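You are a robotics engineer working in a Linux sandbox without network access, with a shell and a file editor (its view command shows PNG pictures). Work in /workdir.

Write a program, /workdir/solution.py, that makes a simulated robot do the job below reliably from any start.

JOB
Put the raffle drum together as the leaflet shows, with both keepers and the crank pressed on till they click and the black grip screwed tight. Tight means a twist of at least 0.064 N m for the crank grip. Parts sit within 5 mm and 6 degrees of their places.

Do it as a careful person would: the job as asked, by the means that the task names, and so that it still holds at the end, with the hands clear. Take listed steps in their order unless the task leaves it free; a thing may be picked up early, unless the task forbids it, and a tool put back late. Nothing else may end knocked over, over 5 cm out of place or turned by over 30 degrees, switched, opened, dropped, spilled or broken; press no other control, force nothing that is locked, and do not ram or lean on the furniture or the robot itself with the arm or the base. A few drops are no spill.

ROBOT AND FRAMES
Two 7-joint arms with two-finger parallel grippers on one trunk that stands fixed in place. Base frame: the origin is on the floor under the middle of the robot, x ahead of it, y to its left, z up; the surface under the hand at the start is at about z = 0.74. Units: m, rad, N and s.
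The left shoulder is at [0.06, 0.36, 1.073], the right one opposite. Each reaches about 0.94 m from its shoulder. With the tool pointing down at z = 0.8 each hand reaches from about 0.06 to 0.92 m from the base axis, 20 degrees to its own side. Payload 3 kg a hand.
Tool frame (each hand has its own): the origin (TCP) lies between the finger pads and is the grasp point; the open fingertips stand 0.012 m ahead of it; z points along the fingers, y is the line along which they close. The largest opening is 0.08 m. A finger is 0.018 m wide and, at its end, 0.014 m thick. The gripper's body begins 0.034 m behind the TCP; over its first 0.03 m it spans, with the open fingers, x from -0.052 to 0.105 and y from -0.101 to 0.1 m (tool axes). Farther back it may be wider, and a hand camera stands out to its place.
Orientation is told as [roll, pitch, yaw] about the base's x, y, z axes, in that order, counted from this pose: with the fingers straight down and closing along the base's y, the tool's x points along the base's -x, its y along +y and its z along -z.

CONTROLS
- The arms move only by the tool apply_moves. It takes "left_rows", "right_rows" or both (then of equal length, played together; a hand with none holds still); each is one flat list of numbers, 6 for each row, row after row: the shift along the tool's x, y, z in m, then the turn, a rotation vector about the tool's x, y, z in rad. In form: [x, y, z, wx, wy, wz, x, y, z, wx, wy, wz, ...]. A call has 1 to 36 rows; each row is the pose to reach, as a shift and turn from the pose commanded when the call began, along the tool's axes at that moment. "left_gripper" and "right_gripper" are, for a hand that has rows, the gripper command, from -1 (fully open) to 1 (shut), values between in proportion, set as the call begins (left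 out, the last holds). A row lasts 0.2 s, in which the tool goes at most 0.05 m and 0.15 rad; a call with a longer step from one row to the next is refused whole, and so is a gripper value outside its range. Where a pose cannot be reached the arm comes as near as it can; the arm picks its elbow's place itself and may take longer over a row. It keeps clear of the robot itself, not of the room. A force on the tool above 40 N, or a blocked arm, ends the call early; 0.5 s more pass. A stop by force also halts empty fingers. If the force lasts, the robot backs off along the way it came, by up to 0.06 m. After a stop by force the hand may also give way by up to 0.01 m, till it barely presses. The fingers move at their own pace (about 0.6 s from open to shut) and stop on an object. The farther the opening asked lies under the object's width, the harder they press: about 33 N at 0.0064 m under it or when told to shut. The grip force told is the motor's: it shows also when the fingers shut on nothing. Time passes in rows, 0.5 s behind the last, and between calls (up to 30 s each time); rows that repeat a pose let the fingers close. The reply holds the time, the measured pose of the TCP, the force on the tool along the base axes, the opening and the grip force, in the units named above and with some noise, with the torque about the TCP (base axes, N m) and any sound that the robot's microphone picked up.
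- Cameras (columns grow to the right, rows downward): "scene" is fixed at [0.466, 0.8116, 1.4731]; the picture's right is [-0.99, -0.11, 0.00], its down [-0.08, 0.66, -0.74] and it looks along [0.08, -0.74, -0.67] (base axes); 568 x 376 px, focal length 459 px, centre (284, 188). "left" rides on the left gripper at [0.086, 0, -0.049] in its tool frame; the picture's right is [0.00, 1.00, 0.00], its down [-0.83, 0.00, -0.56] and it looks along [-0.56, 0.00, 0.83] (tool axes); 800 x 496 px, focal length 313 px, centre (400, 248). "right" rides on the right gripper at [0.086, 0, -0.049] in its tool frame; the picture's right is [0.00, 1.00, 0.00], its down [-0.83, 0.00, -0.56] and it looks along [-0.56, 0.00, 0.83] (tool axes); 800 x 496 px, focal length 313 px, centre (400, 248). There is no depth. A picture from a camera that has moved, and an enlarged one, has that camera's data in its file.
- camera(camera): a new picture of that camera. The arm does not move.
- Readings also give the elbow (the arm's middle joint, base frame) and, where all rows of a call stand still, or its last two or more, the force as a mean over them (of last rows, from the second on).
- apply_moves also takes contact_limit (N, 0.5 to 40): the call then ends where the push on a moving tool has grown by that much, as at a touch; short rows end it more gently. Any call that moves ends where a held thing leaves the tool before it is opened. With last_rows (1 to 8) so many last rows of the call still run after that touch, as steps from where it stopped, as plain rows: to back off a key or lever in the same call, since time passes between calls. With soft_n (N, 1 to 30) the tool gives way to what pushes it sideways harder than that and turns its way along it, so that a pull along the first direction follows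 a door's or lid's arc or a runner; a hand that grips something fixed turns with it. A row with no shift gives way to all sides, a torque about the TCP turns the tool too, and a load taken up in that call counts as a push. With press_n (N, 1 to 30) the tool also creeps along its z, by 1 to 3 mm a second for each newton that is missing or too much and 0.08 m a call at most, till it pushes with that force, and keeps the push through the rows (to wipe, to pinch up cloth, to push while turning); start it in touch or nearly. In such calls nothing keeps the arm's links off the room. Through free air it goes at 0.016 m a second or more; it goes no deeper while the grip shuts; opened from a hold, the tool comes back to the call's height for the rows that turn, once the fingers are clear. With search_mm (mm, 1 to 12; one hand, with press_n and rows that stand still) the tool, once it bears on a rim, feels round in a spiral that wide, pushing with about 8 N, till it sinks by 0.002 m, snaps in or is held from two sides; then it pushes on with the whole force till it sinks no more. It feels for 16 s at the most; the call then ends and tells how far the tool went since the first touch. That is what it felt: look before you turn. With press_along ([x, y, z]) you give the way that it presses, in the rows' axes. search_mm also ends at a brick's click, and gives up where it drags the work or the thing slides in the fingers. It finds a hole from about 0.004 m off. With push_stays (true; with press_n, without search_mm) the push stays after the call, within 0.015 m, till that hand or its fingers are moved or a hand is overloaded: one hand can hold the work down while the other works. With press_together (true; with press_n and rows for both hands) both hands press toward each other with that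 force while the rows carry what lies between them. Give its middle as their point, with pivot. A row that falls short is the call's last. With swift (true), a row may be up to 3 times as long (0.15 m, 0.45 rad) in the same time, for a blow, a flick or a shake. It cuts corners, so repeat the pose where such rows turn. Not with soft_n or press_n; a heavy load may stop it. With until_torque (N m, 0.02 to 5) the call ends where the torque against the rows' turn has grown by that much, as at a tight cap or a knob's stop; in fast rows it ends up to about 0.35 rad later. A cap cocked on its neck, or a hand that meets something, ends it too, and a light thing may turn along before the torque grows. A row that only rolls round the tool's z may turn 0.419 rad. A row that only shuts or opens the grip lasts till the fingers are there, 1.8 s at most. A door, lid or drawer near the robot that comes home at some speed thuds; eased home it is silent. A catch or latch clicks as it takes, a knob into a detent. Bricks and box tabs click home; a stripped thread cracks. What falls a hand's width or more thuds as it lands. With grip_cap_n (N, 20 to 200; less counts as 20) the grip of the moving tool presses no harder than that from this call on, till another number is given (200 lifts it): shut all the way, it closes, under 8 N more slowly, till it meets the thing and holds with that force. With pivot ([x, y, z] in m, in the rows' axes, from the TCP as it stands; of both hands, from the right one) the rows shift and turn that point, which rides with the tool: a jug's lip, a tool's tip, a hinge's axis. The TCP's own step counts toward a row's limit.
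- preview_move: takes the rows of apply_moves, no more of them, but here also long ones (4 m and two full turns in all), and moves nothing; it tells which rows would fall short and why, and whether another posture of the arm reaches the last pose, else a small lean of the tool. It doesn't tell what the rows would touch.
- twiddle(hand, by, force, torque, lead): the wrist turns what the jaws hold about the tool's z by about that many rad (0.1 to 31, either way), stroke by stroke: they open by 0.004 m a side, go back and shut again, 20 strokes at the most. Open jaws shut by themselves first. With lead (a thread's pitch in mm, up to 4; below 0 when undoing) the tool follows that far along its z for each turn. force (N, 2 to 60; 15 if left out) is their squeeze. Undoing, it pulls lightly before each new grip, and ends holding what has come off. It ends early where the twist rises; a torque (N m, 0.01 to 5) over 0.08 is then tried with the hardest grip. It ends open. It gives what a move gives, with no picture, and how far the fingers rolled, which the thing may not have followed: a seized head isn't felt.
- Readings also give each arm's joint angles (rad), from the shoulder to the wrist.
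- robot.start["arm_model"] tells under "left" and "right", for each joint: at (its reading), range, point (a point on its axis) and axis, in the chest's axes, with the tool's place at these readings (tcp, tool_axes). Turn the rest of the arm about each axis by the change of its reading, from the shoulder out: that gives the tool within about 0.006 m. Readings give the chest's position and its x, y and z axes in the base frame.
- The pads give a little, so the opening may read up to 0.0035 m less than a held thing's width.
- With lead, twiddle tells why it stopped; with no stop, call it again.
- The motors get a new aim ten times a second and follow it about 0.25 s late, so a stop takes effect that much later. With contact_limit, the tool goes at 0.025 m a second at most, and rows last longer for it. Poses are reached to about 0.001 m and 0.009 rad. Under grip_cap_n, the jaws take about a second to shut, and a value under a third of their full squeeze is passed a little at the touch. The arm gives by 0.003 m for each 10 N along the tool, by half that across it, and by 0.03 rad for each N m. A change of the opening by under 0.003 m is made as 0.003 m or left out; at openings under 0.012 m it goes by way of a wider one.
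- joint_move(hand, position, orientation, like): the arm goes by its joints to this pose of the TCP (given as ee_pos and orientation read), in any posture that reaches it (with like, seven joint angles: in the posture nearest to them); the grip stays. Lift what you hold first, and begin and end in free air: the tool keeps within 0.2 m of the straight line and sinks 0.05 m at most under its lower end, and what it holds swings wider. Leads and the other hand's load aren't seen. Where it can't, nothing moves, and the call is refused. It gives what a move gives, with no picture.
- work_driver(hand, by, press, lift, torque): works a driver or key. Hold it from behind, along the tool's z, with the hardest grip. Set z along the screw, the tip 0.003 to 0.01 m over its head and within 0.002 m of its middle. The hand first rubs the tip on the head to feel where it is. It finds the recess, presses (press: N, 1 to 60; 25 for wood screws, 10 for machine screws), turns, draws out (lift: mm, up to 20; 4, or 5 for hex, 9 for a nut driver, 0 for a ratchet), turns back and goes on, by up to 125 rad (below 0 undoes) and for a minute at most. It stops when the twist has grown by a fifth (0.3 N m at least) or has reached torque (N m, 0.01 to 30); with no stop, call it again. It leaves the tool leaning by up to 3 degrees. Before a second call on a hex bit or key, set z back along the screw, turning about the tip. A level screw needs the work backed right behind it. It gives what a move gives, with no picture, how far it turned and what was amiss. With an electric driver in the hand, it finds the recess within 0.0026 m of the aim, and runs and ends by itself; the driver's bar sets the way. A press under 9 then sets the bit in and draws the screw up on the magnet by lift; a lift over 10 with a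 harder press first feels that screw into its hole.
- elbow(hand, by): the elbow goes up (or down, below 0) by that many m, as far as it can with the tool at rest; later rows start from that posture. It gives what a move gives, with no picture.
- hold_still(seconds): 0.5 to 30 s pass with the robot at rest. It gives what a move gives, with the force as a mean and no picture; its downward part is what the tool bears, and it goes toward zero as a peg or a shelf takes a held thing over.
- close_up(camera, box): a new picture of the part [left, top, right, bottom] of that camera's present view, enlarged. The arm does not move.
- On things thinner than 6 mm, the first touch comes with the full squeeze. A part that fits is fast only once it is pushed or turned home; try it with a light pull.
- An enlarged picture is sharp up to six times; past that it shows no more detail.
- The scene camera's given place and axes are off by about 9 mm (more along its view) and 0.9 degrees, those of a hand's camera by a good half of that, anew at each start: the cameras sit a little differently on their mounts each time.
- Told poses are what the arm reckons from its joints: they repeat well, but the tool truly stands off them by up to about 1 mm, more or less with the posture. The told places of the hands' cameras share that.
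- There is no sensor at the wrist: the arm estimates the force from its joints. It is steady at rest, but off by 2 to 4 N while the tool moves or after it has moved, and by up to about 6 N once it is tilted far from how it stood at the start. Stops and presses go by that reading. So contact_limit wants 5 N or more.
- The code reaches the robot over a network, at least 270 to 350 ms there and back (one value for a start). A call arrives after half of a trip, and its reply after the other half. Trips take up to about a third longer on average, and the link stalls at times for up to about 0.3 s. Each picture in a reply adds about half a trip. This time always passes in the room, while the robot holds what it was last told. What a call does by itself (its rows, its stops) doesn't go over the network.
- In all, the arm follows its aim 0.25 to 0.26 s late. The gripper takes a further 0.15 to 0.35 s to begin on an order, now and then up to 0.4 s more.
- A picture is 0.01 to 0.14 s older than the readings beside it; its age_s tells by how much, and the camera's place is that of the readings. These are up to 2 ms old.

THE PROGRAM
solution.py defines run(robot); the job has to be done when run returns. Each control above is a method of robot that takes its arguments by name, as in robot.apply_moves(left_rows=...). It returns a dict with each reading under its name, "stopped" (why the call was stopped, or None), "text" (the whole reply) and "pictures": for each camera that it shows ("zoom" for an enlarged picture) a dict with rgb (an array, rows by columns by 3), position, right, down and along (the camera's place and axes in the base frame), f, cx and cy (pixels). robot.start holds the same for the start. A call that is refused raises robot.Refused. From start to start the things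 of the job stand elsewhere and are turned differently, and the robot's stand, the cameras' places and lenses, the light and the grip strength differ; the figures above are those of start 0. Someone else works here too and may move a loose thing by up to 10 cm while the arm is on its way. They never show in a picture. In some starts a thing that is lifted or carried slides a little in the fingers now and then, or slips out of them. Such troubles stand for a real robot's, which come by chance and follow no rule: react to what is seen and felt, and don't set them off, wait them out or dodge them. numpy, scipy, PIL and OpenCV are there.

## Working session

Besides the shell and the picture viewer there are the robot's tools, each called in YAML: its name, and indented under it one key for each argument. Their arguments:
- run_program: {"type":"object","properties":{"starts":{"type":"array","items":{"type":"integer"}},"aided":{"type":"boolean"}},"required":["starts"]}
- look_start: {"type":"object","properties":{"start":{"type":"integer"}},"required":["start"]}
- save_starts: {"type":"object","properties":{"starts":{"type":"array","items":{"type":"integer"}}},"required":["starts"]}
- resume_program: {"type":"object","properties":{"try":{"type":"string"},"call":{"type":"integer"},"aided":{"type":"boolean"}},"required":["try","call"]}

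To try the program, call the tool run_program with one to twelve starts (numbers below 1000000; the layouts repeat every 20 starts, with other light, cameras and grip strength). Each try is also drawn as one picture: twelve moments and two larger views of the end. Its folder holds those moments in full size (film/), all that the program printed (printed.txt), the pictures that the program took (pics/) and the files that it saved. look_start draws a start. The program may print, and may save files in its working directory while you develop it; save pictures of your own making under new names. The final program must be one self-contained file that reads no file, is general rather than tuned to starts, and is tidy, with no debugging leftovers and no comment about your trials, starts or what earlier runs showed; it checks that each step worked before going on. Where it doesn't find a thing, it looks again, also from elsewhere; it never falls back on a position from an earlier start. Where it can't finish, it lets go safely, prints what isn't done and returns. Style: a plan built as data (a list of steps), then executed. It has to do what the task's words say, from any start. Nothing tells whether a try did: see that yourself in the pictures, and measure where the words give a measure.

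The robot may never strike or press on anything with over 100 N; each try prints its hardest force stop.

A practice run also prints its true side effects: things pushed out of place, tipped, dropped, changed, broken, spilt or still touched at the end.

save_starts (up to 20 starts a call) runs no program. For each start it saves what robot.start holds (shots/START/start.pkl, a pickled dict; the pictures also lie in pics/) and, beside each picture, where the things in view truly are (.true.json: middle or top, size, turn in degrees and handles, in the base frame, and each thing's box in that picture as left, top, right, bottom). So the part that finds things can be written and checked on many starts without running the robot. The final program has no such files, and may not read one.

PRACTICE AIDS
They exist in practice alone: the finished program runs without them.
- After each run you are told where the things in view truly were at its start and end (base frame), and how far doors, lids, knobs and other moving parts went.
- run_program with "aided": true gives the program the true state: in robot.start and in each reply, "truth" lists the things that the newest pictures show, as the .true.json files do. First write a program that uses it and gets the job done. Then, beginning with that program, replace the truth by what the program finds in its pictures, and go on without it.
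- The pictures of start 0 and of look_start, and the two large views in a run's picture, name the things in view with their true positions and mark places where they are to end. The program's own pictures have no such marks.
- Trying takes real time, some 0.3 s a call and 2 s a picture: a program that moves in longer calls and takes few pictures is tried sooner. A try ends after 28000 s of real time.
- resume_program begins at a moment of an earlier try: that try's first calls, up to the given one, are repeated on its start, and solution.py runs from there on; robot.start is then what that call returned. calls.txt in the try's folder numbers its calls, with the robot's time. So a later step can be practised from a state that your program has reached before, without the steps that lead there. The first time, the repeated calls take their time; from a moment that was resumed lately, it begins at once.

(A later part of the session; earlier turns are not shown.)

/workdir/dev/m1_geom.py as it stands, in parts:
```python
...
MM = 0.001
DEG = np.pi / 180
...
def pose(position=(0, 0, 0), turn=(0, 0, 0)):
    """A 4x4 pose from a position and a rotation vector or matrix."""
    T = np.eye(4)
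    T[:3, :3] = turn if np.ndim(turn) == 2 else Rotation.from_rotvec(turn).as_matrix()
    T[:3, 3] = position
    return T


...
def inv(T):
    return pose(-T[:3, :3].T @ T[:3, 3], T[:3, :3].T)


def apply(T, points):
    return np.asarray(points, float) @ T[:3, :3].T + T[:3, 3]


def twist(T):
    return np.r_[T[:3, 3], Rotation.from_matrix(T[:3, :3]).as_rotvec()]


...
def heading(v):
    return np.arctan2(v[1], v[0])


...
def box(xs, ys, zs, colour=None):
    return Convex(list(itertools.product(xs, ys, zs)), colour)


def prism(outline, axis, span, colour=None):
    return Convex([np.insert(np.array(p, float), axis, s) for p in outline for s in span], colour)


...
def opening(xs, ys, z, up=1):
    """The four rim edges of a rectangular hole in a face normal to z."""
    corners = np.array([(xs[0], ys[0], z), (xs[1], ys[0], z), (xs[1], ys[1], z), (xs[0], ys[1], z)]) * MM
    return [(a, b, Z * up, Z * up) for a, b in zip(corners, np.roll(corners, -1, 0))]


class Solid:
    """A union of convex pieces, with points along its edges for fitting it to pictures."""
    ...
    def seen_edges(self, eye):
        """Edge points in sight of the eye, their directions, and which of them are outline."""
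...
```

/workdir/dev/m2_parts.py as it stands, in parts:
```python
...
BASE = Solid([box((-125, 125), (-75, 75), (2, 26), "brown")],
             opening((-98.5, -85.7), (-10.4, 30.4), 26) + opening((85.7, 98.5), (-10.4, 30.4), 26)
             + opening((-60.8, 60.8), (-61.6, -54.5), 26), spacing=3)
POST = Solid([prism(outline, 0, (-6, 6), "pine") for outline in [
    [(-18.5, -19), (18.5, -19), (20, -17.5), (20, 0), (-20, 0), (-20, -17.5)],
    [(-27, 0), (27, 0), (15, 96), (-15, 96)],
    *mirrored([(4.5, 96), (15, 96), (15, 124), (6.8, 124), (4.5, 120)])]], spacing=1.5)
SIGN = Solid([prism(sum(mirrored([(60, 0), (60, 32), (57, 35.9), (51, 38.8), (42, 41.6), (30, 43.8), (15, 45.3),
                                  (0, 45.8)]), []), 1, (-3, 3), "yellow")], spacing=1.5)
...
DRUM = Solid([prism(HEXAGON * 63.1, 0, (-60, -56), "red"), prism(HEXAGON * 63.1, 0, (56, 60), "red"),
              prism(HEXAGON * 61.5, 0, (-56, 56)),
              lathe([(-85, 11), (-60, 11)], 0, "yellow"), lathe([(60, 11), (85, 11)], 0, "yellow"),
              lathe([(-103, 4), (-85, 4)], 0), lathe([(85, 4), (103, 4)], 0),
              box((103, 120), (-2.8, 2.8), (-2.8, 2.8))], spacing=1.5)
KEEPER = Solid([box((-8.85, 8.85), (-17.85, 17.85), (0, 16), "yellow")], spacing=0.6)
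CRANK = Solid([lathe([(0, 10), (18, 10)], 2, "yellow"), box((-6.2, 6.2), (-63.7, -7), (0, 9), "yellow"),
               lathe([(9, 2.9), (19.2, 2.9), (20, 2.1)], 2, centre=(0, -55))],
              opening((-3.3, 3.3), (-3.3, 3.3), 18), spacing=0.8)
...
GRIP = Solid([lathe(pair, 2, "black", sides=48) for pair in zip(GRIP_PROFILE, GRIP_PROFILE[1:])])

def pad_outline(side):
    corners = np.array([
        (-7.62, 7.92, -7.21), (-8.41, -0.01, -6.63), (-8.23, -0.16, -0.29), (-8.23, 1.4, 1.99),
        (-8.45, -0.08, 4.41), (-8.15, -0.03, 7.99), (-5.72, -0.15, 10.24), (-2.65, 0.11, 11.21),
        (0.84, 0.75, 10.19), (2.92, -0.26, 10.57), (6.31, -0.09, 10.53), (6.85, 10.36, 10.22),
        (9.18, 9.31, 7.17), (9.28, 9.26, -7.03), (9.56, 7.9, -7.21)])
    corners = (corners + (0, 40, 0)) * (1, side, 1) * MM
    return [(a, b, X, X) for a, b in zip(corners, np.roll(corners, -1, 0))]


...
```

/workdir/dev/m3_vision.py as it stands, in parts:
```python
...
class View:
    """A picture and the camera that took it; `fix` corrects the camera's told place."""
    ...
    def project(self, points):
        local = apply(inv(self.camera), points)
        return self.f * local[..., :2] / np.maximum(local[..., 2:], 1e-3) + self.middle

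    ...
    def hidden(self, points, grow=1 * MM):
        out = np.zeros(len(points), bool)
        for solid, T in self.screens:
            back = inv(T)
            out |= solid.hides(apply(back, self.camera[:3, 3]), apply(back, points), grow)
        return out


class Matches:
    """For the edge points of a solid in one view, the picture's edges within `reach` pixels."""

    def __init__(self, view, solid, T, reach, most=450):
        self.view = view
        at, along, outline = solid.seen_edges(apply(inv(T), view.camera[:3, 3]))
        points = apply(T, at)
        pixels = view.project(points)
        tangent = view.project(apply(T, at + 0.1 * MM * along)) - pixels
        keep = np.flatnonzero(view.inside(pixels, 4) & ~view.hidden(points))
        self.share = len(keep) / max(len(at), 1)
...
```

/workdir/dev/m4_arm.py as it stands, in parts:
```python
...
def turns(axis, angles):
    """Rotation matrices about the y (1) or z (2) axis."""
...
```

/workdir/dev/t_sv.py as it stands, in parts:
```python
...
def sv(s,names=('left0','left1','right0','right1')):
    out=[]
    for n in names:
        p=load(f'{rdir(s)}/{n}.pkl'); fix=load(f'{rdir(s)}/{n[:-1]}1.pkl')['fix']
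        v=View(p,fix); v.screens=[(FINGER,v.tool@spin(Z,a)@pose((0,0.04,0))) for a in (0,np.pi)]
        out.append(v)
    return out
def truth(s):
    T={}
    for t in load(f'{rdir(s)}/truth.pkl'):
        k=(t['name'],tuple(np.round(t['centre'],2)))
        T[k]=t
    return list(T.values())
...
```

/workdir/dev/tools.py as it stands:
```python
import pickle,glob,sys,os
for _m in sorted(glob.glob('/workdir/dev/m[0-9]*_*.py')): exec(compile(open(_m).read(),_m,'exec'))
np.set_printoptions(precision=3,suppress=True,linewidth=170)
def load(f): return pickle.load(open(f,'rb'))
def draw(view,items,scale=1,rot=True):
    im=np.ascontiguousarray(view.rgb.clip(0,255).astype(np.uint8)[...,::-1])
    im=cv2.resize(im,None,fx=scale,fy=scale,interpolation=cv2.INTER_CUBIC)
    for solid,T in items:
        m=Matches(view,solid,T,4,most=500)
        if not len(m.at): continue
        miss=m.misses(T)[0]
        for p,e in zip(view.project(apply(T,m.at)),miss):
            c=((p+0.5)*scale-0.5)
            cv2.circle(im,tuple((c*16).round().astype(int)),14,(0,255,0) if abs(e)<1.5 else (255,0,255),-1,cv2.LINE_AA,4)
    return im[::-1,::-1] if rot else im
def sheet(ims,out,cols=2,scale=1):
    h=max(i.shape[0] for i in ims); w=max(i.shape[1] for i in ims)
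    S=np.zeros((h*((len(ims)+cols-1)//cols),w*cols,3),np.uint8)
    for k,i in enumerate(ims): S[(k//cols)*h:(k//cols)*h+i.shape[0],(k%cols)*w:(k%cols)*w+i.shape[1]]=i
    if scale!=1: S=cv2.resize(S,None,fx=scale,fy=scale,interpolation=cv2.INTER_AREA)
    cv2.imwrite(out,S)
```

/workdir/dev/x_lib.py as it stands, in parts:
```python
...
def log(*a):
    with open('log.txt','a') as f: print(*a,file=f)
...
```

View /workdir/pics/a.png

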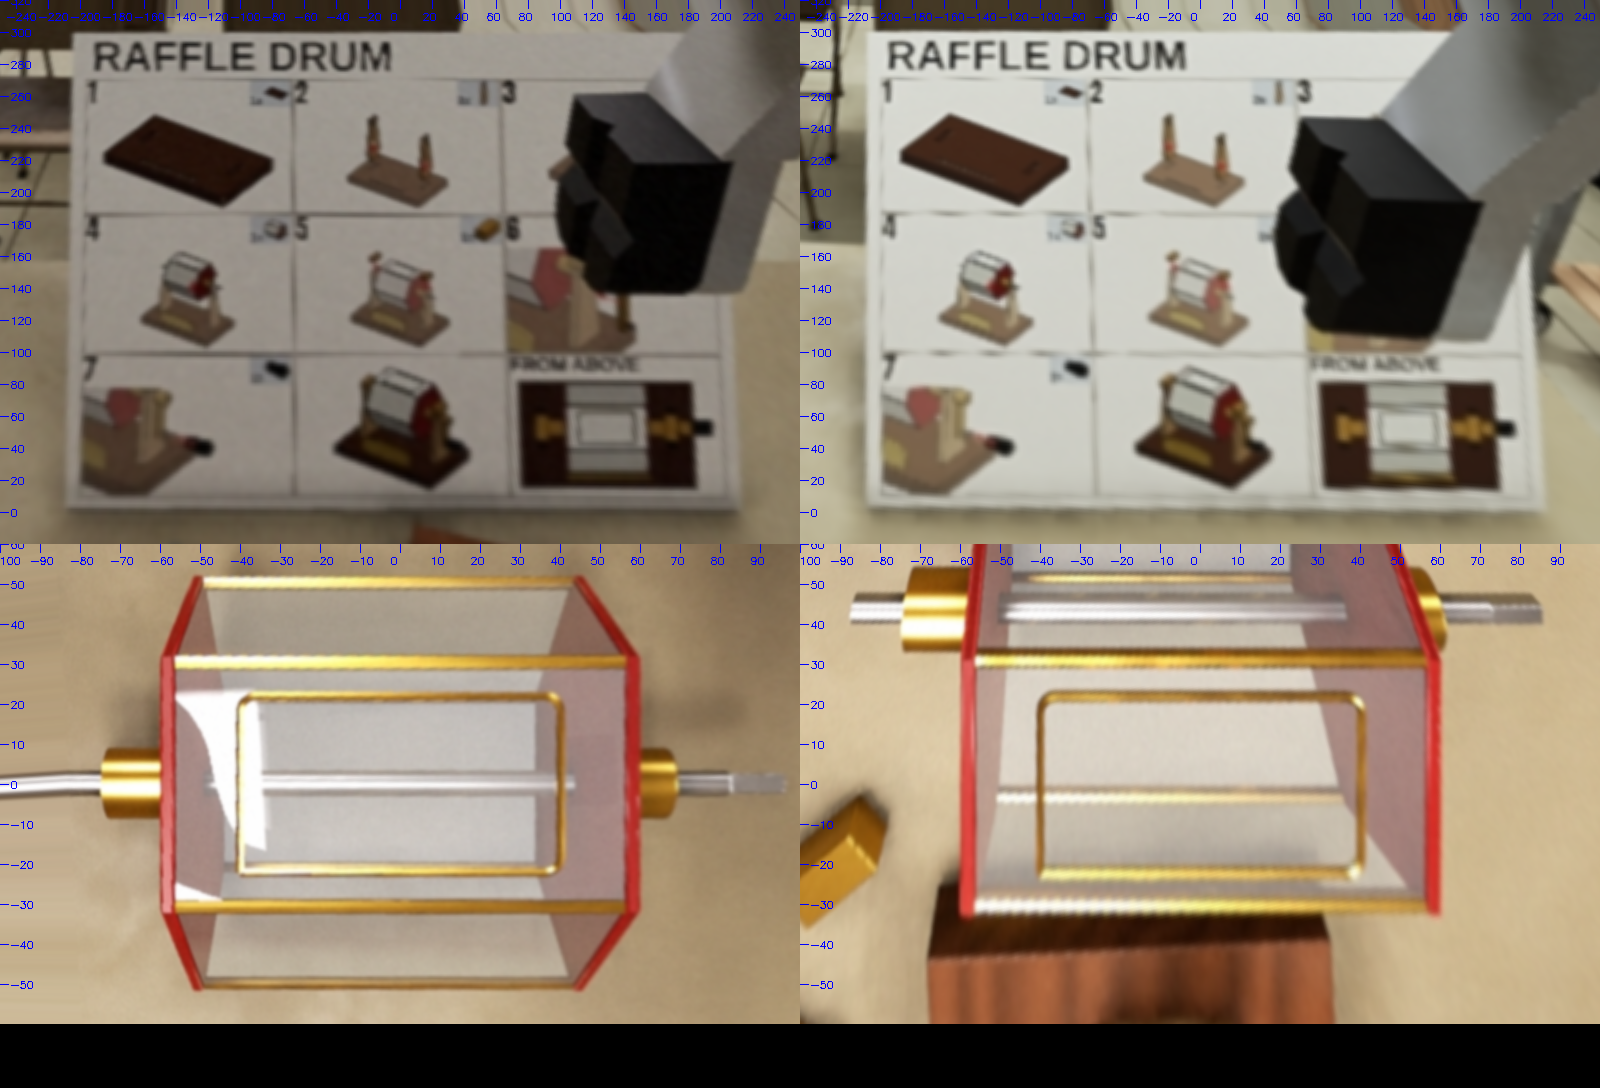

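```bash
cd /workdir && python3 - <<'EOF'
s=open('/workdir/dev/m2_parts.py').read()
s=s.replace('''KEEPER = Solid([box((-8.85, 8.85), (-17.85, 17.85), (0, 16), "yellow")], spacing=0.6)''','''HATCH = Solid([], opening((-41.2, 41.2), (-23.2, 23.2), 54.5) + opening((-38.8, 38.8), (-20.8, 20.8), 54.5))
KEEPER = Solid([box((-8.85, 8.85), (-17.85, 17.85), (0, 16), "yellow")],
               opening((-6.4, 6.4), (-15.4, 15.4), 0, up=-1), spacing=0.6)''')
s=s.replace('''

def pad_outline''','''

def printed_line(a, b):
    """A line on the leaflet's leaning board, between two points given across and up the board."""
    board = pose((0, -0.0965, 0.0015), X * 63 * DEG)
    return (*apply(board, np.array([(*a, 0.1), (*b, 0.1)]) * MM), board[:3, 2], board[:3, 2])


LEAFLET = Solid([prism([(-96.5, 1.5), (-94, 0), (41, 264.6), (38.3, 266)], 0, (-210, 210), "white")],
                [printed_line((u, 10), (u, 273)) for u in (-67, 67)]
                + [printed_line((-200, v), (200, v)) for v in (98, 186, 273)], spacing=5)


def pad_outline''',1)
open('/workdir/dev/m2_parts.py','w').write(s)
EOF
cat > dev/m5_find.py <<'EOF'


# ---------------------------------------------------------------- finding things on the table

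TABLE = 0.74
AREA = np.array([(0.18, -0.7), (1.15, 0.7)])


class Overhead:
    """Views redrawn as seen from above, at any height over the table."""

    def __init__(self, views, cell, area=AREA):
        self.views, self.cell, self.origin = views, cell, area[0]
        self.grid = np.dstack(np.meshgrid(*(np.arange(a, b, cell) for a, b in area.T), indexing="ij"))
        self.shape = self.grid.shape[:2]
        self.masks = [v.unscreened() for v in views]
        self.fields = {}

    def pictures(self, height):
        """Each view's picture at that height, and where it is valid."""
        for view, mask in zip(self.views, self.masks):
            to_camera = (inv(view.camera) @ pose((*self.origin, TABLE + height)))[:3]
            lens = np.array([(view.f, 0, view.middle[0]), (0, view.f, view.middle[1]), Z])
            H = lens @ to_camera[:, (1, 0, 3)] * (self.cell, self.cell, 1)
            rgb, valid = (cv2.warpPerspective(image, H, self.shape[::-1],
                                              flags=cv2.INTER_LINEAR | cv2.WARP_INVERSE_MAP)
                          for image in (view.rgb, mask))
            yield rgb, cv2.erode(valid, np.ones((5, 5))) > 250

    def field(self, height):
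        """The direction of the edges (as a doubled angle), strong where all views agree on it."""
        level = round(height / self.cell)
        if level not in self.fields:
            total, count = np.zeros((2, *self.shape), np.float32), np.zeros(self.shape, np.float32)
            for rgb, valid in self.pictures(level * self.cell):
                xx, yy, xy = gradient_products(rgb, 0.8)
                total += np.array([xx - yy, 2 * xy]) * (valid / (xx + yy + 0.03))
                count += valid
            self.fields[level] = total / np.maximum(count, 0.6 * len(self.views))
        return self.fields[level]

    def candidates(self, solid, rest, count):
        """The poses in which a solid resting that way lines up best with the edges."""
        at, along, _ = solid.seen_edges(apply(inv(rest), 5 * Z))
        at, along = apply(rest, at), along @ rest[:3, :3].T
        chosen = spread(at, 60)
        at, angles = at[chosen], heading(along[chosen].T)
        middle = (at[:, :2].min(0) + at[:, :2].max(0)) / 2
        flat = (at[:, :2] - middle) / self.cell
        rim = int(np.linalg.norm(flat, axis=1).max()) + 2
        fields = {z: np.pad(self.field(z * self.cell), ((0, 0), (rim, rim), (rim, rim)))
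                  for z in set(np.round(at[:, 2] / self.cell))}
        best, best_yaw = np.zeros((2, *self.shape), np.float32)
        for yaw in np.linspace(0, 2 * np.pi, 2 * rim + 8, endpoint=False):
            score = np.zeros(self.shape, np.float32)
            cells = np.round(flat @ turns(2, yaw)[:2, :2].T).astype(int) + rim
            for (i, j), z, angle in zip(cells, np.round(at[:, 2] / self.cell), 2 * (angles + yaw)):
                for plane, weight in zip(fields[z], (np.cos(angle), np.sin(angle))):
                    cv2.scaleAdd(plane[i:i + self.shape[0], j:j + self.shape[1]], weight / len(at), score, score)
            best_yaw[score > best] = yaw
            best = np.maximum(best, score)
        peaks = np.argwhere((best > 0.15) & (best == cv2.dilate(best, np.ones((7, 7)))))
        peaks = sorted(map(tuple, peaks), key=lambda p: -best[p])[:count]
        return [(best[p], pose((*self.grid[p], TABLE), Z * best_yaw[p]) @ pose((*-middle, 0)) @ rest) for p in peaks]


def gradient_products(rgb, blur):
    dx, dy = (cv2.Sobel(np.sqrt(rgb + 10), -1, *order, scale=1 / 8) for order in ((0, 1), (1, 0)))
    return [cv2.GaussianBlur(cv2.transform(a * b, np.ones((1, 3))), (0, 0), blur)
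            for a, b in ((dx, dx), (dy, dy), (dx, dy))]


def spread(points, count):
    """The indices of so many points, chosen far apart."""
    chosen, distance = [0], np.full(len(points), np.inf)
    while len(chosen) < min(count, len(points)):
        distance = np.minimum(distance, np.linalg.norm(points - points[chosen[-1]], axis=1))
        chosen.append(distance.argmax())
    return chosen
EOF
python3 - <<'EOF'
s=open('/workdir/dev/m3_vision.py').read()
s=s.replace('''        return out


class Matches''','''        return out

    def unscreened(self):
        """A mask of the pixels that no screen covers."""
        mask = np.full(self.rgb.shape[:2], 255, np.uint8)
        for solid, T in self.screens:
            for piece in solid.pieces:
                outline = cv2.convexHull(self.project(apply(T, piece.corners)).clip(-1e4, 1e4).astype(np.int32))
                cv2.fillConvexPoly(mask, outline, 0)
        return cv2.erode(mask, np.ones((5, 5)))


class Matches''')
open('/workdir/dev/m3_vision.py','w').write(s)
EOF
cat > dev/t_find.py <<'EOF'
__name__='x'
exec(open('/workdir/dev/t_sv.py').read())
import time
cv2.setNumThreads(1)
K=[('leaflet',LEAFLET,pose(),5),('raffle base',BASE,pose(),4),('ticket drum',DRUM,pose((0,0,0.0546)),4),('forked post',POST,pose((0,0,0.006),Y*90*DEG),2.5),('raffle sign',SIGN,pose((0,0,0.005)),2.5),
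   ('drum crank',CRANK,pose(),2.5),('crank grip',GRIP,pose((0,0,0.0097),Y*84*DEG),2.5),('brass keeper',KEEPER,pose(),2.5)]
for s in map(int,sys.argv[1:]):
    V=sv(s); O={}; tr=truth(s); out=[]
    for n,S,rest,cell in K:
        t0=time.time(); o=O.setdefault(cell,None) or Overhead(V,cell*MM); O[cell]=o
        C=o.candidates(S,rest,5); cs=np.array([t['centre'] for t in tr if t['name']==n]).reshape(-1,3)
        out.append(n.split()[-1]+' '+' '.join('%.2f%s'%(sc,'*' if len(cs) and np.linalg.norm((apply(T,S.centre)-cs)[:,:2],axis=1).min()<(0.04 if S is LEAFLET else 0.02 if S is DRUM else 0.008) else '') for sc,T in C[:4])+' (%.1fs)'%(time.time()-t0))
    print(s,' | '.join(out))
EOF
(python3 dev/t_find.py 20 21 22 23 24 25 26 27 28 29 > /tmp/a &  python3 dev/t_find.py 30 31 32 33 34 35 36 37 38 39 >/tmp/b; wait); cat /tmp/a /tmp/b | sed 's/0\././g'
```

```text
20 leaflet .24 .21 .21 .21 (.5s) | base .43 .41 .41 .41 (.2s) | drum .26 .26 .24 .24 (.4s) | post .52 .52 .51 .50 (.4s) | sign .76 .74 .74 .74 (.5s) | crank .42 .41 .40 .40 (.3s) | grip .51 .47 .47 .46 (.2s) | keeper .60 .55 .54 .54 (.1s)
21 leaflet .24 .23 .23 .23 (.4s) | base .47 .47 .41 .40 (.2s) | drum .31 .28 .28 .25 (.3s) | post .50 .49 .49 .49 (.4s) | sign .80 .75 .75 .74 (.5s) | crank .42 .42 .40 .40 (.3s) | grip .51 .51 .49 .49 (.2s) | keeper .59 .58 .55 .55 (.1s)
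22 leaflet .24 .24 .23 .23 (.4s) | base .47 .47 .46 .44 (.2s) | drum .28 .26 .25 .25 (.3s) | post .51 .50 .50 .50 (.4s) | sign .80 .79 .78 .77 (.5s) | crank .46 .43 .42 .41 (.3s) | grip .49 .48 .47 .46 (.2s) | keeper .61 .56 .56 .54 (.1s)
23 leaflet .24 .23 .22 .22 (.4s) | base .43 .43 .42 .41 (.2s) | drum .29 .27 .27 .26 (.3s) | post .49 .48 .48 .47 (.3s) | sign .75 .74 .74 .74 (.4s) | crank .40 .38 .38 .37 (.3s) | grip .52 .50 .47 .47 (.2s) | keeper .54 .53 .53 .53 (.1s)
24 leaflet .26 .23 .22 .21 (.4s) | base .43 .41 .38 .37 (.2s) | drum .25 .25 .25 .25 (.3s) | post .52 .52 .52 .51 (.4s) | sign .78 .76 .70 .67 (.6s) | crank .47 .42 .42 .42 (.3s) | grip .50 .48 .48 .48 (.2s) | keeper .62 .59 .58 .57 (.1s)
25 leaflet .25 .24 .22 .22 (.5s) | base .50 .49 .46 .45 (.2s) | drum .31 .29 .28 .28 (.3s) | post .51 .50 .50 .49 (.4s) | sign .80 .79 .78 .78 (.4s) | crank .44 .44 .44 .42 (.3s) | grip .50 .49 .49 .48 (.2s) | keeper .58 .58 .56 .56 (.1s)
26 leaflet .25 .23 .23 .23 (.5s) | base .46 .45 .44 .44 (.2s) | drum .28 .27 .26 .26 (.3s) | post .53 .52 .52 .51 (.4s) | sign .78 .76 .72 .70 (.6s) | crank .45 .43 .42 .40 (.3s) | grip .56 .53 .52 .51 (.2s) | keeper .64 .62 .61 .60 (.1s)
27 leaflet .23 .23 .21 .21 (.4s) | base .43 .41 .40 .38 (.2s) | drum .31 .29 .29 .29 (.3s) | post .51 .51 .50 .50 (.4s) | sign .77 .76 .76 .75 (.4s) | crank .38 .38 .37 .37 (.3s) | grip .46 .44 .44 .43 (.1s) | keeper .54 .53 .52 .52 (.1s)
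28 leaflet .22 .21 .21 .21 (.4s) | base .39 .38 .38 .37 (.2s) | drum .26 .25 .25 .25 (.3s) | post .53 .51 .50 .50 (.4s) | sign .76 .76 .73 .71 (.4s) | crank .47 .43 .43 .43 (.3s) | grip .53 .53 .50 .50 (.2s) | keeper .63 .62 .59 .58 (.1s)
29 leaflet .25 .23 .22 .22 (.4s) | base .45 .43 .42 .39 (.2s) | drum .29 .29 .29 .28 (.3s) | post .47 .47 .47 .46 (.4s) | sign .74 .73 .73 .72 (.5s) | crank .39 .39 .38 .38 (.3s) | grip .45 .44 .43 .43 (.2s) | keeper .54 .52 .52 .52 (.1s)
30 leaflet .24 .23 .23 .22 (.7s) | base .51 .49 .44 .44 (.2s) | drum .31 .28 .28 .27 (.3s) | post .52 .52 .51 .51 (.4s) | sign .78 .78 .77 .77 (.5s) | crank .46 .43 .42 .41 (.3s) | grip .55 .53 .52 .51 (.2s) | keeper .64 .60 .59 .58 (.1s)
31 leaflet .26 .26 .25 .25 (.5s) | base .48 .47 .44 .41 (.2s) | drum .29 .28 .28 .27 (.3s) | post .54 .51 .50 .50 (.4s) | sign .77 .77 .77 .76 (.5s) | crank .47 .45 .43 .42 (.3s) | grip .51 .49 .49 .49 (.2s) | keeper .63 .58 .58 .57 (.1s)
32 leaflet .26 .26 .25 .24 (.4s) | base .49 .49 .47 .46 (.2s) | drum .31 .27 .27 .27 (.3s) | post .51 .51 .50 .50 (.4s) | sign .80 .78 .74 .74 (.5s) | crank .44 .44 .41 .41 (.3s) | grip .52 .51 .51 .51 (.2s) | keeper .63 .60 .59 .56 (.1s)
33 leaflet .27 .23 .23 .22 (.4s) | base .46 .44 .41 .39 (.2s) | drum .30 .27 .27 .27 (.3s) | post .50 .49 .49 .49 (.4s) | sign .77 .77 .75 .74 (.4s) | crank .47 .44 .43 .42 (.3s) | grip .52 .50 .48 .48 (.2s) | keeper .58 .58 .55 .55 (.1s)
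34 leaflet .24 .23 .22 .21 (.4s) | base .46 .43 .40 .40 (.2s) | drum .29 .27 .26 .25 (.3s) | post .49 .49 .49 .49 (.5s) | sign .76 .75 .74 .71 (.5s) | crank .44 .42 .42 .40 (.3s) | grip .47 .47 .46 .45 (.2s) | keeper .61 .55 .54 .53 (.1s)
35 leaflet .22 .22 .21 .21 (.4s) | base .49 .48 .47 .45 (.2s) | drum .26 .26 .25 .25 (.3s) | post .52 .52 .51 .50 (.5s) | sign .79 .77 .77 .75 (.5s) | crank .46 .42 .42 .40 (.3s) | grip .53 .52 .50 .50 (.2s) | keeper .63 .62 .59 .58 (.1s)
36 leaflet .24 .23 .23 .22 (.4s) | base .48 .47 .46 .46 (.2s) | drum .28 .27 .27 .27 (.3s) | post .51 .50 .50 .50 (.4s) | sign .79 .77 .77 .77 (.6s) | crank .44 .44 .42 .40 (.3s) | grip .51 .50 .49 .49 (.2s) | keeper .59 .58 .55 .54 (.1s)
37 leaflet .23 .23 .22 .22 (.4s) | base .42 .40 .40 .40 (.2s) | drum .29 .25 .25 .24 (.3s) | post .50 .48 .48 .48 (.4s) | sign .75 .74 .74 .73 (.5s) | crank .41 .40* .38 .37 (.3s) | grip .48 .45 .44 .43 (.2s) | keeper .54 .54 .53 .53 (.1s)
38 leaflet .25 .24 .23 .23 (.4s) | base .42 .42 .39 .39 (.2s) | drum .26 .26 .25 .25 (.3s) | post .53 .51 .51 .48 (.4s) | sign .82 .78 .76 .76 (.6s) | crank .40 .39 .38 .38 (.3s) | grip .47 .47 .47 .46 (.2s) | keeper .56 .56 .55 .51 (.1s)
39 leaflet .27 .24 .23 .23 (.4s) | base .41 .41 .39 .39 (.2s) | drum .27 .27 .26 .26 (.3s) | post .52 .52 .51 .51 (.4s) | sign .76 .75 .75 .74 (.5s) | crank .46 .42 .41 .41 (.3s) | grip .53 .51 .51 .51 (.2s) | keeper .63 .62 .60 .59 (.1s)
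```

```bash
cd /workdir && sed -i 's/np.array(\[xx - yy, 2 \* xy\])/np.array([yy - xx, -2 * xy])/' dev/m5_find.py && sed -i "s/+' (%.1fs)'%(time.time()-t0)//" dev/t_find.py; (python3 dev/t_find.py 20 21 22 23 24 25 26 27 28 29 > /tmp/a &  python3 dev/t_find.py 30 31 32 33 34 35 36 37 38 39 >/tmp/b; wait); cat /tmp/a /tmp/b | sed 's/0\.//g'
```

```text
20 leaflet 42 34 30 30 | base 82* 51 49 49 | drum 40* 35* 34 28 | post 77* 77* 60 60 | sign 88 83* 80 80 | crank 54* 48 47 45 | grip 81* 73 69 58 | keeper 70* 67* 65 64
21 leaflet 54* 33 33 32 | base 82* 58 55 53 | drum 48* 45* 33 32 | post 78* 77* 58 58 | sign 85* 82 82 81 | crank 52* 51 49 47 | grip 72* 70 60 60 | keeper 70* 62 62* 61
22 leaflet 45 32 31 30 | base 87* 60 57 55 | drum 47* 44* 37 33 | post 76* 76* 60 58 | sign 83 83* 83 82 | crank 50 47 47* 45 | grip 74* 66 63 61 | keeper 69* 63 63* 57
23 leaflet 52* 36 33 31 | base 81* 56 44 44 | drum 43* 42* 33 29 | post 77* 74* 58 58 | sign 86* 82 81 80 | crank 50 49* 46 40 | grip 72* 70 64 54 | keeper 69* 63 60 60
24 leaflet 41 32 27 27 | base 85* 60 59 51 | drum 39* 31 30 29 | post 78* 77* 62 59 | sign 85 83 82* 80 | crank 49* 45 43 42 | grip 76* 72 71 64 | keeper 67* 66* 61 61
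25 leaflet 51 34 34 34 | base 83* 58 58 54 | drum 43* 35 35 28 | post 77* 76* 61 60 | sign 87 86 85* 81 | crank 51* 49 49 48 | grip 72 71* 65 60 | keeper 67* 65* 60 60
26 leaflet 41 31 30 29 | base 83* 61 52 50 | drum 50* 43* 36 32 | post 79* 78* 61 58 | sign 85 84* 80 77 | crank 53* 46 45 41 | grip 69* 68 66 63 | keeper 66* 62 62 61
27 leaflet 56* 33 32 31 | base 83* 56 45 44 | drum 41* 39* 36 30 | post 79* 77* 57 56 | sign 83 82 82 82 | crank 51* 42 41 40 | grip 73* 70 63 55 | keeper 68* 68* 65 62
28 leaflet 40 30 28 27 | base 80* 60 59 58 | drum 44* 30 29 29 | post 79* 77* 62 59 | sign 85 83* 80 80 | crank 48* 47 45 45 | grip 67 66 65 64 | keeper 69* 67* 62 61
29 leaflet 52* 36 32 30 | base 86* 57 47 47 | drum 45* 45* 36 29 | post 79* 78* 57 56 | sign 85* 84 82 81 | crank 50* 43 41 40 | grip 73* 70 66 54 | keeper 71* 66 63* 62
30 leaflet 48* 34 30 29 | base 81* 61 52 49 | drum 46* 42* 30 30 | post 75* 73* 60 59 | sign 85 83 83 82* | crank 53* 48 44 44 | grip 73* 70 65 64 | keeper 68* 61 60* 58
31 leaflet 44 32 30 29 | base 82* 61 60 56 | drum 46* 35 33 31 | post 79* 77* 59 59 | sign 82* 82 81 81 | crank 49 47 46 45 | grip 77* 69 65 64 | keeper 66* 62 61 60
32 leaflet 54* 34 34 32 | base 84* 61 52 49 | drum 49* 45* 32 31 | post 80* 79* 59 57 | sign 87* 87 82 81 | crank 51 48 47* 47 | grip 70 68* 68 63 | keeper 70* 64* 60 60
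33 leaflet 35 28 26 25 | base 83* 59 57 47 | drum 47* 43* 34 32 | post 74* 74* 60 56 | sign 82 82 82 81 | crank 49 48* 47 46 | grip 70* 68 62 62 | keeper 64* 61* 59 58
34 leaflet 43 31 31 29 | base 84* 57 49 46 | drum 48* 46* 32 29 | post 77* 76* 60 57 | sign 85* 84 84 83 | crank 51* 47 42 41 | grip 71* 70 69 56 | keeper 69* 67* 63 57
35 leaflet 42 35 32 30 | base 88* 59 56 53 | drum 47* 43* 34 30 | post 75* 72* 60 60 | sign 85 84* 82 82 | crank 50* 47 46 46 | grip 73* 69 68 68 | keeper 71* 68* 64 60
36 leaflet 51* 35 32 29 | base 82* 57 56 50 | drum 47* 47* 36 31 | post 80* 77* 59 58 | sign 85* 85 83 83 | crank 54* 49 48 47 | grip 74* 68 58 56 | keeper 65 65* 63 63
37 leaflet 52* 33 31 29 | base 84* 51 45 43 | drum 50* 48* 37 29 | post 79* 78* 59 59 | sign 85* 82 82 81 | crank 51* 40 40 40 | grip 72* 64 60 53 | keeper 68* 65 60 59*
38 leaflet 52* 36 35 34 | base 83* 57 51 50 | drum 44* 43* 34 29 | post 81* 80* 59 59 | sign 86* 85 83 83 | crank 47* 45 41 41 | grip 78* 66 62 55 | keeper 67* 65 61 61
39 leaflet 44 34 34 32 | base 84* 60 58 57 | drum 47* 30 30 29 | post 77* 77* 61 60 | sign 90 87 86 83* | crank 57* 48 43 43 | grip 71 69* 69 69 | keeper 68* 68* 63 59
```

```bash
cd /workdir && cat > dev/t_a.py <<'EOF'
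__name__='x'
exec(open('/workdir/dev/t_sv.py').read())
def tones(v,ref):
    r,g,b=np.moveaxis(np.log((v.rgb+12)/(ref+12)),2,0)
    light,red,yellow=(r+g)/2,r-g,g-b
    return dict(yellow=(yellow>0.33)&(red<0.55*yellow),black=(light<-0.85)&(red<0.15)&(yellow<0.05),table=(np.abs(red)<0.09)&(np.abs(yellow)<0.16)&(light>-0.75)&(light<0.3))
ims=[]
for s,i in ((33,3),(33,2),(23,1),(31,1),(22,0),(29,3),(32,1),(34,3)):
    V=sv(s); v=V[i]; ref=np.median(V[i|1].rgb[:300].reshape(-1,3),0); t=tones(v,ref)
    im=v.rgb*0.7; im[t['yellow']]=(255,255,0); im[t['black']]=(0,0,255); im[t['table']]=im[t['table']]*0.5+(0,90,0)
    ims.append(im.astype(np.uint8)[::-1,::-1,::-1]); print(s,ref)
sheet(ims,'pics/a.png',2,0.85)
EOF
python3 dev/t_a.py
```

```text
33 [248.054 230.823 184.521]
33 [248.054 230.823 184.521]
23 [122.133 104.776  80.7  ]
31 [202.82  180.352 150.504]
22 [149.972 132.958 111.549]
29 [195.647 171.978 133.617]
32 [137.026 119.73   90.255]
34 [195.159 185.589 149.799]
```

View /workdir/pics/a.png

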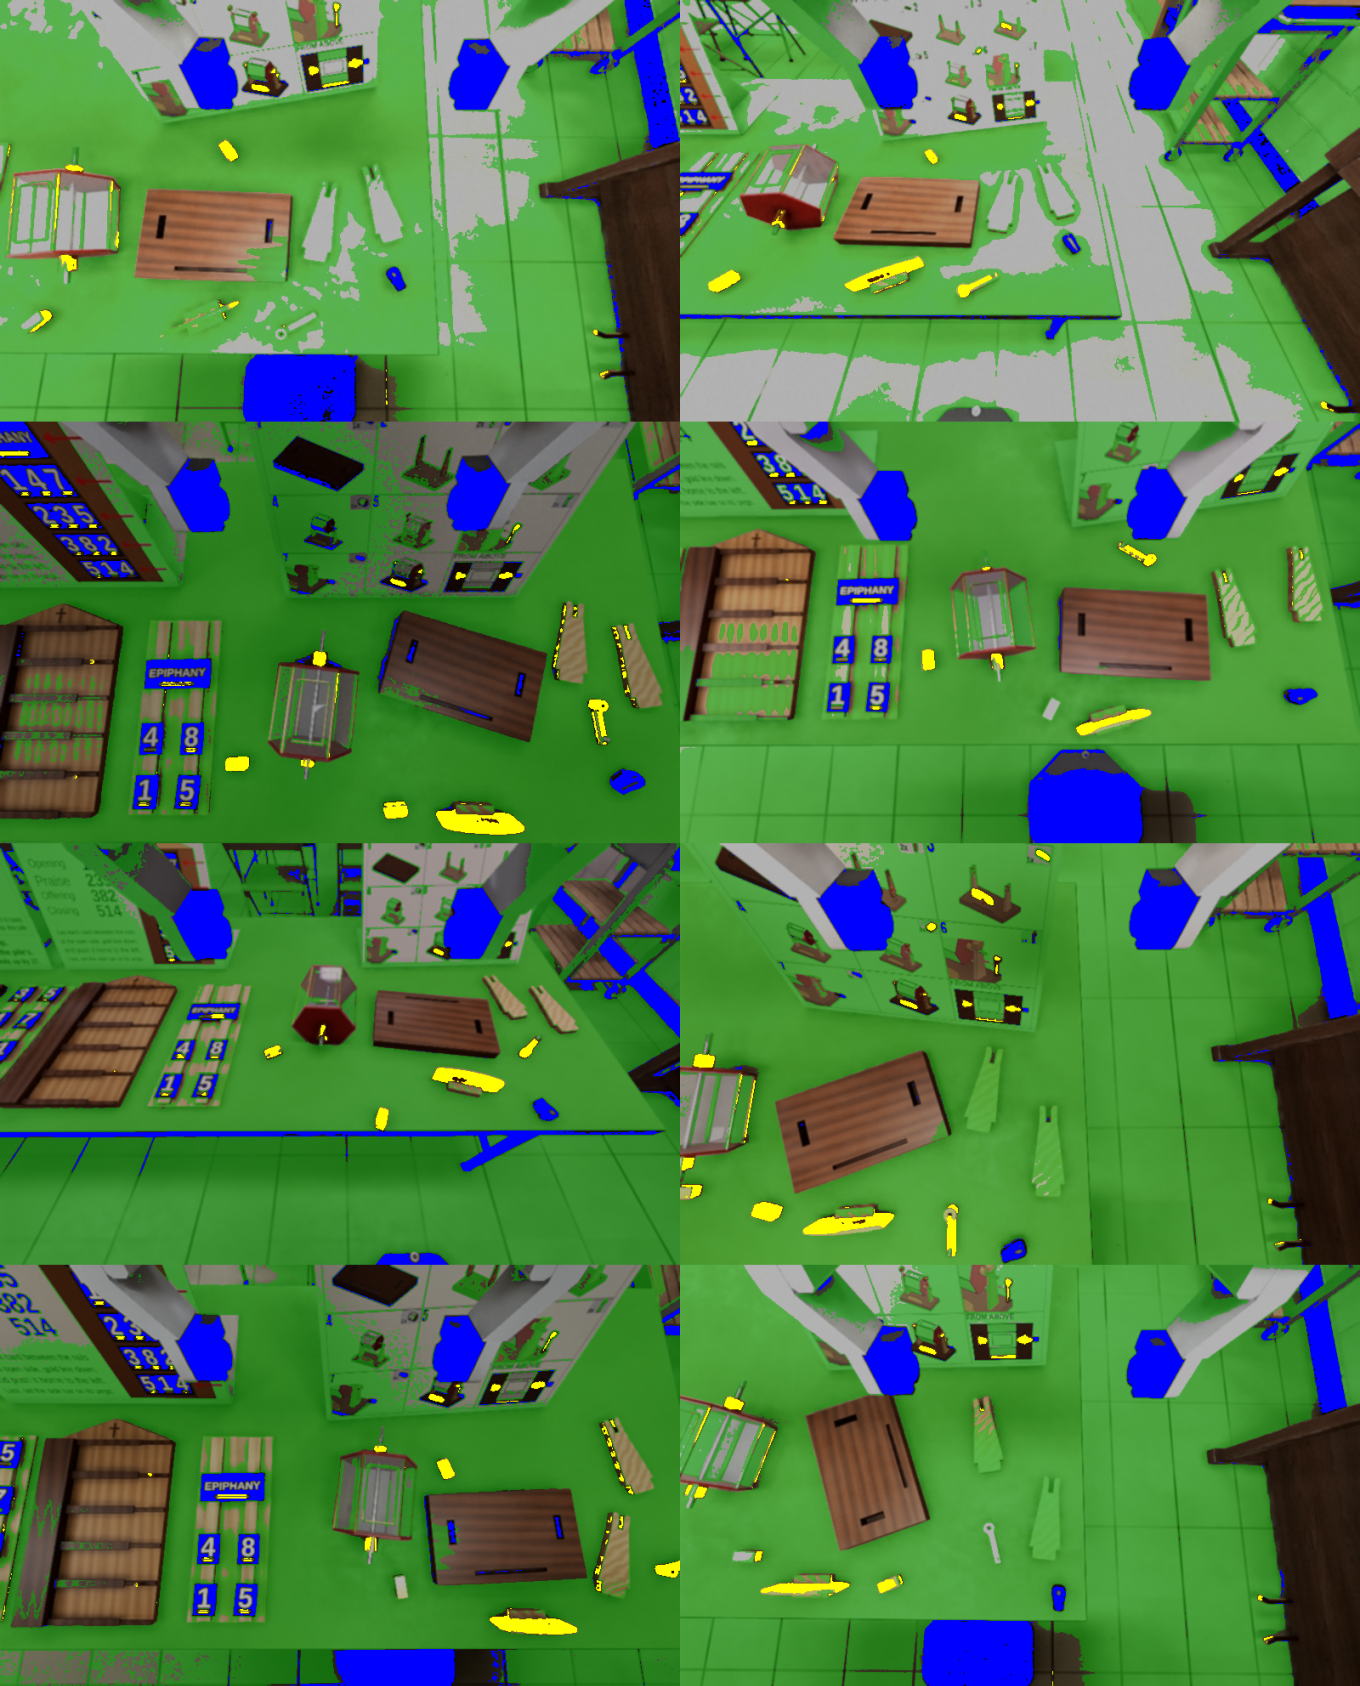

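```bash
cd /workdir && cat dev/x9.py dev/x10.py dev/x11.py; cut -c1-260 runs/017_start1/log.txt | tail -14; cut -c1-420 runs/018_start1/log.txt | head -12; python3 - <<'EOF'
exec(open('/workdir/dev/tools.py').read())
A=[]
for s in range(20):
    d=load(f'/workdir/shots/{s}/start.pkl')
    for h in ('left','right'):
        p=d['pictures'][h]; T=pose(d[h+'_ee_pos'],Rotation.from_euler('xyz',d[h+'_orientation']).as_matrix()@np.diag([-1,1,-1]))
        A.append([*twist(inv(T)@View(p).tool)*1000,p['f']])
print(np.mean(A,0),np.std(A,0))
EOF
```

```text
def run(robot):
    g,L,R=rig1(robot)
    B=pose((0.518,0.022,0.74),Z*-90*DEG)
    D=B@pose((0,0.010,0.126)); GH=frame((-0.0725,0,0.008),tilt(22),-X)
    L.line(up(L.cmd,0.1)); R.line(up(R.cmd,0.05)); R.go(pose((0.33,-0.42,1.05))@DOWN)
    P=pose((0.519,-0.255,0.7495),(-1.492,-0.805,-1.702)); a=P[:3,2]; P=frame(P[:3,3],a,Z)
    G=frame((0.003,0,0.005),-X,-Z)
    L.go(up(P@G,0.25)); L.line(up(P@G,0.07)); v=L.view('g0',apply(P,GRIP.centre),3); P=told(L,v,lf('grip',GRIP,P,[v],[.001,.01,.01,.2,.02,.001]))
    L.line(P@G); L.jaws(0); L.line(up(P@G,0.25)); g.tlog('crank grip')
    H=frame((0.45,-0.02,1.04),-Y,Z); L.go(H@G)
    G,v=inhand(L,'g1',GRIP,G,[.002,.0005,.002,.01,.1,.001],3); L.line(H@G); g.tlog('crank grip')
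    G2=frame((0,0,0.032),-Z,-X)
    R.go(H@G2@pose((0,0,-0.07))); v=R.view('g2',apply(H,GRIP.centre),3); v.screens+=[(FINGER,L.T@spin(Z,a)@pose((0,0.01,0))) for a in (0,np.pi)]
    H1=told(R,v,lf('seen',GRIP,H,[v],[.002,.002,.002,.02,.02,.001]))
    R.line(H1@G2,step=0.02); R.jaws(0); L.jaws(0.04); L.line(up(L.cmd,0.05)); g.tlog('crank grip')
    R.line(R.cmd@pose((0,0,-0.15)))
    G2,v=inhand(R,'g3',GRIP,G2,[.002,.0005,.002,.01,.1,.001],3)
    L.go(D@GH@pose((0,0,-0.08))); D1=drumfit(L,D,'h0'); DL=pose(D1[:3,3],D[:3,:3])
    L.line(DL@GH@pose((0,0,-0.02))); L.line(DL@GH,step=0.005); L.jaws(0); g.tlog('drum crank')
    C=D@spin(X,167*DEG)@frame((0.1025,0,0),X,Y); ON=pose((0,-0.055,0.009),Z*np.pi/2)
    R.line(up(C@ON@pose((0,0,0.035))@G2,0.06)); R.line(C@ON@pose((0,0,0.03))@G2); log(R.q)
    G2,v=inhand(R,'g4',GRIP,G2,[.002,.0005,.002,.01,.1,.001],2,(0,0,0.04)); C=told(R,v,lf('crank',CRANK,C,[v],[.002,.002,.002,.01,.01,.05]))
    for d in (13,11,9,7,5):
        R.line(C@ON@pose((0,0,d*MM))@G2,step=0.002); log('    ',d,L.get('ft_force'),g.truth('drum crank',0)['centre'][1]-g.truth('crank grip',0)['centre'][1])
        if R.get('ft_force')[1]<-7: break
    R.view('g5',apply(C@ON,(0,0,0.01)),4)
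    for k in range(4):
        R.line(R.cmd@spin(Z,1.1)); log('    ',R.q[6],R.get('torque'),g.truth('drum crank',0)['centre'][1]-g.truth('crank grip',0)['centre'][1])
    for k in range(3):
        R.line(R.cmd@pose((0,0,-0.003))); log('    ',g.truth('drum crank',0)['centre'][1]-g.truth('crank grip',0)['centre'][1])
    R.line(R.cmd@pose((0,0,0.005)))
def run(robot):
    g,L,R=rig1(robot)
    B=pose((0.518,0.022,0.74),Z*-90*DEG)
    D=B@pose((0,0.010,0.126)); GH=frame((-0.0725,0,0.008),tilt(22),-X)
    G2=frame((0,0,0.032),-Z,-X)
    C=D@spin(X,167*DEG)@frame((0.1025,0,0),X,Y); ON=pose((0,-0.055,0.009),Z*-np.pi/2)
    R.line(up(C@ON@pose((0,0,0.035))@G2,0.06)); R.line(C@ON@pose((0,0,0.03))@G2); log(R.q)
    G2,v=inhand(R,'g4',GRIP,G2,[.002,.0005,.002,.01,.1,.001],2,(0,0,0.04)); C=told(R,v,lf('crank',CRANK,C,[v],[.002,.002,.002,.01,.01,.05]))
    for d in (13,11,9,7,5):
        R.line(C@ON@pose((0,0,d*MM))@G2,step=0.002); log('    ',d,L.get('ft_force'),g.truth('drum crank',0)['centre'][1]-g.truth('crank grip',0)['centre'][1])
        if R.get('ft_force')[1]<-7: break
    R.view('g5',apply(C@ON,(0,0,0.01)),4)
    for k in range(4):
        R.line(R.cmd@spin(Z,1.1)); log('    ',R.q[6],R.get('torque'),g.truth('drum crank',0)['centre'][1]-g.truth('crank grip',0)['centre'][1])
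    for k in range(3):
        R.line(R.cmd@pose((0,0,-0.003))); log('    ',g.truth('drum crank',0)['centre'][1]-g.truth('crank grip',0)['centre'][1])
    R.line(R.cmd@pose((0,0,0.005)))
def run(robot):
    g,L,R=rig1(robot)
    dd=lambda: log('    ',R.q[6],R.get('torque'),L.get('ft_force'),g.truth('drum crank',0)['centre'],g.truth('crank grip',0),R.T[:3,3]*1000)
    R.line(R.cmd@pose((0,0,0.004))); dd()
    for k in range(4):
        r=R.note('tw',robot.twiddle(hand='right',by=8,force=20,torque=0.1,lead=1)); dd()
        if r['stopped']: break
    log(r['text'])
    r=R.note('tw',robot.twiddle(hand='right',by=2,force=20,torque=0.1,lead=1)); dd()
    R.view('t0',apply(R.T,(0,0,0.03)),4)
     -1.36 [0.49, 0.06, 0.11] 0.022000000000000006
448.3 right line [-0.1   0.21  0.51 -6.11  7.52  1.68] F [1.4, -0.9, 4.4] w 0.0235  
     -0.262 [0.06, 0.17, -0.13] 0.022000000000000006
450.8 right line [-0.07 -0.05  0.51  3.91  1.96  2.99] F [1.2, -1.2, 4.6] w 0.0235  
     0.841 [-0.05, 0.09, 0.21] 0.021000000000000005
453.4 right line [ 0.14 -0.06  0.81 10.78 -0.75  3.95] F [2.7, 0.0, 4.0] w 0.0238  
     1.937 [0.28, 0.05, 0.22] 0.021000000000000005
454.5 right line [-0.18 -0.03  2.21  8.78 -0.69  1.95] F [3.3, 3.8, 4.2] w 0.0238  
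     0.021000000000000005
455.6 right line [-0.88 -0.23  3.71  8.85 -1.69  1.92] F [2.5, 7.7, 4.2] w 0.0235  
     0.022000000000000006
456.7 right line [-1.3  -0.02  5.32  8.99 -3.69  1.87] F [1.9, 10.6, 3.8] w 0.0235  
     0.021000000000000005
457.8 right line [-0.4   0.18  2.32  7.07 -4.69  1.83] F [0.9, 4.5, 3.8] w 0.0235  
458.8 right line [ 0.52  0.09 -2.2  -2.   -0.   -0.  ] F [1.2, 0.0, 3.6] w 0.0235  
     1.937 [0.15, -0.01, 0.24] [1.6, -2.7, -0.1] [0.535, -0.091, 0.894] {'name': 'crank grip', 'centre': [0.541, -0.112, 0.921], 'size': [0.025, 0.025, 0.04], 'yaw': 180.0, 'tilt': 89, 'foot_top_z': [0.905, 0.937]} [ 541.1 -124.3  921.2]
499.1 right tw  F [2.0, -1.6, 2.9] w 0.0379  ['fingers rolled: 7.994', 'strokes: 4']
     0.513 [0.02, 0.04, -0.12] [-0.6, -0.7, 0.0] [0.534, -0.091, 0.892] {'name': 'crank grip', 'centre': [0.54, -0.111, 0.92], 'size': [0.025, 0.025, 0.04], 'yaw': 0.0, 'tilt': 90, 'foot_top_z': [0.904, 0.936]} [ 539.8 -121.6  921.8]
536.6 right tw  F [2.1, -0.4, 4.1] w 0.0377 the twist at the wrist rose to the torque asked for ['fingers rolled: 6.213', 'strokes: 4', 'stopped: the twist at the wrist rose to the torque asked for']
     -0.389 [-0.05, 0.14, -0.03] [0.3, -0.9, 0.9] [0.533, -0.091, 0.892] {'name': 'crank grip', 'centre': [0.539, -0.11, 0.92], 'size': [0.025, 0.025, 0.04], 'yaw': 0.0, 'tilt': 90, 'foot_top_z': [0.903, 0.937]} [ 538.5 -119.4  921.7]
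clock: 536.6
left_ee_pos: [0.527, 0.0957, 0.875]
left_orientation: [0.0, -0.379, -1.572]
left_ft_force: [0.3, -0.9, 0.9]
left_mean force: [0.35, -0.74, 1.01]
left_torque: [0.1, 0.06, -0.03]
[  0.476  -0.153   0.066   0.041   0.223   0.059 313.4  ] [0.547 0.285 0.394 1.111 0.972 1.013 0.   ]
```

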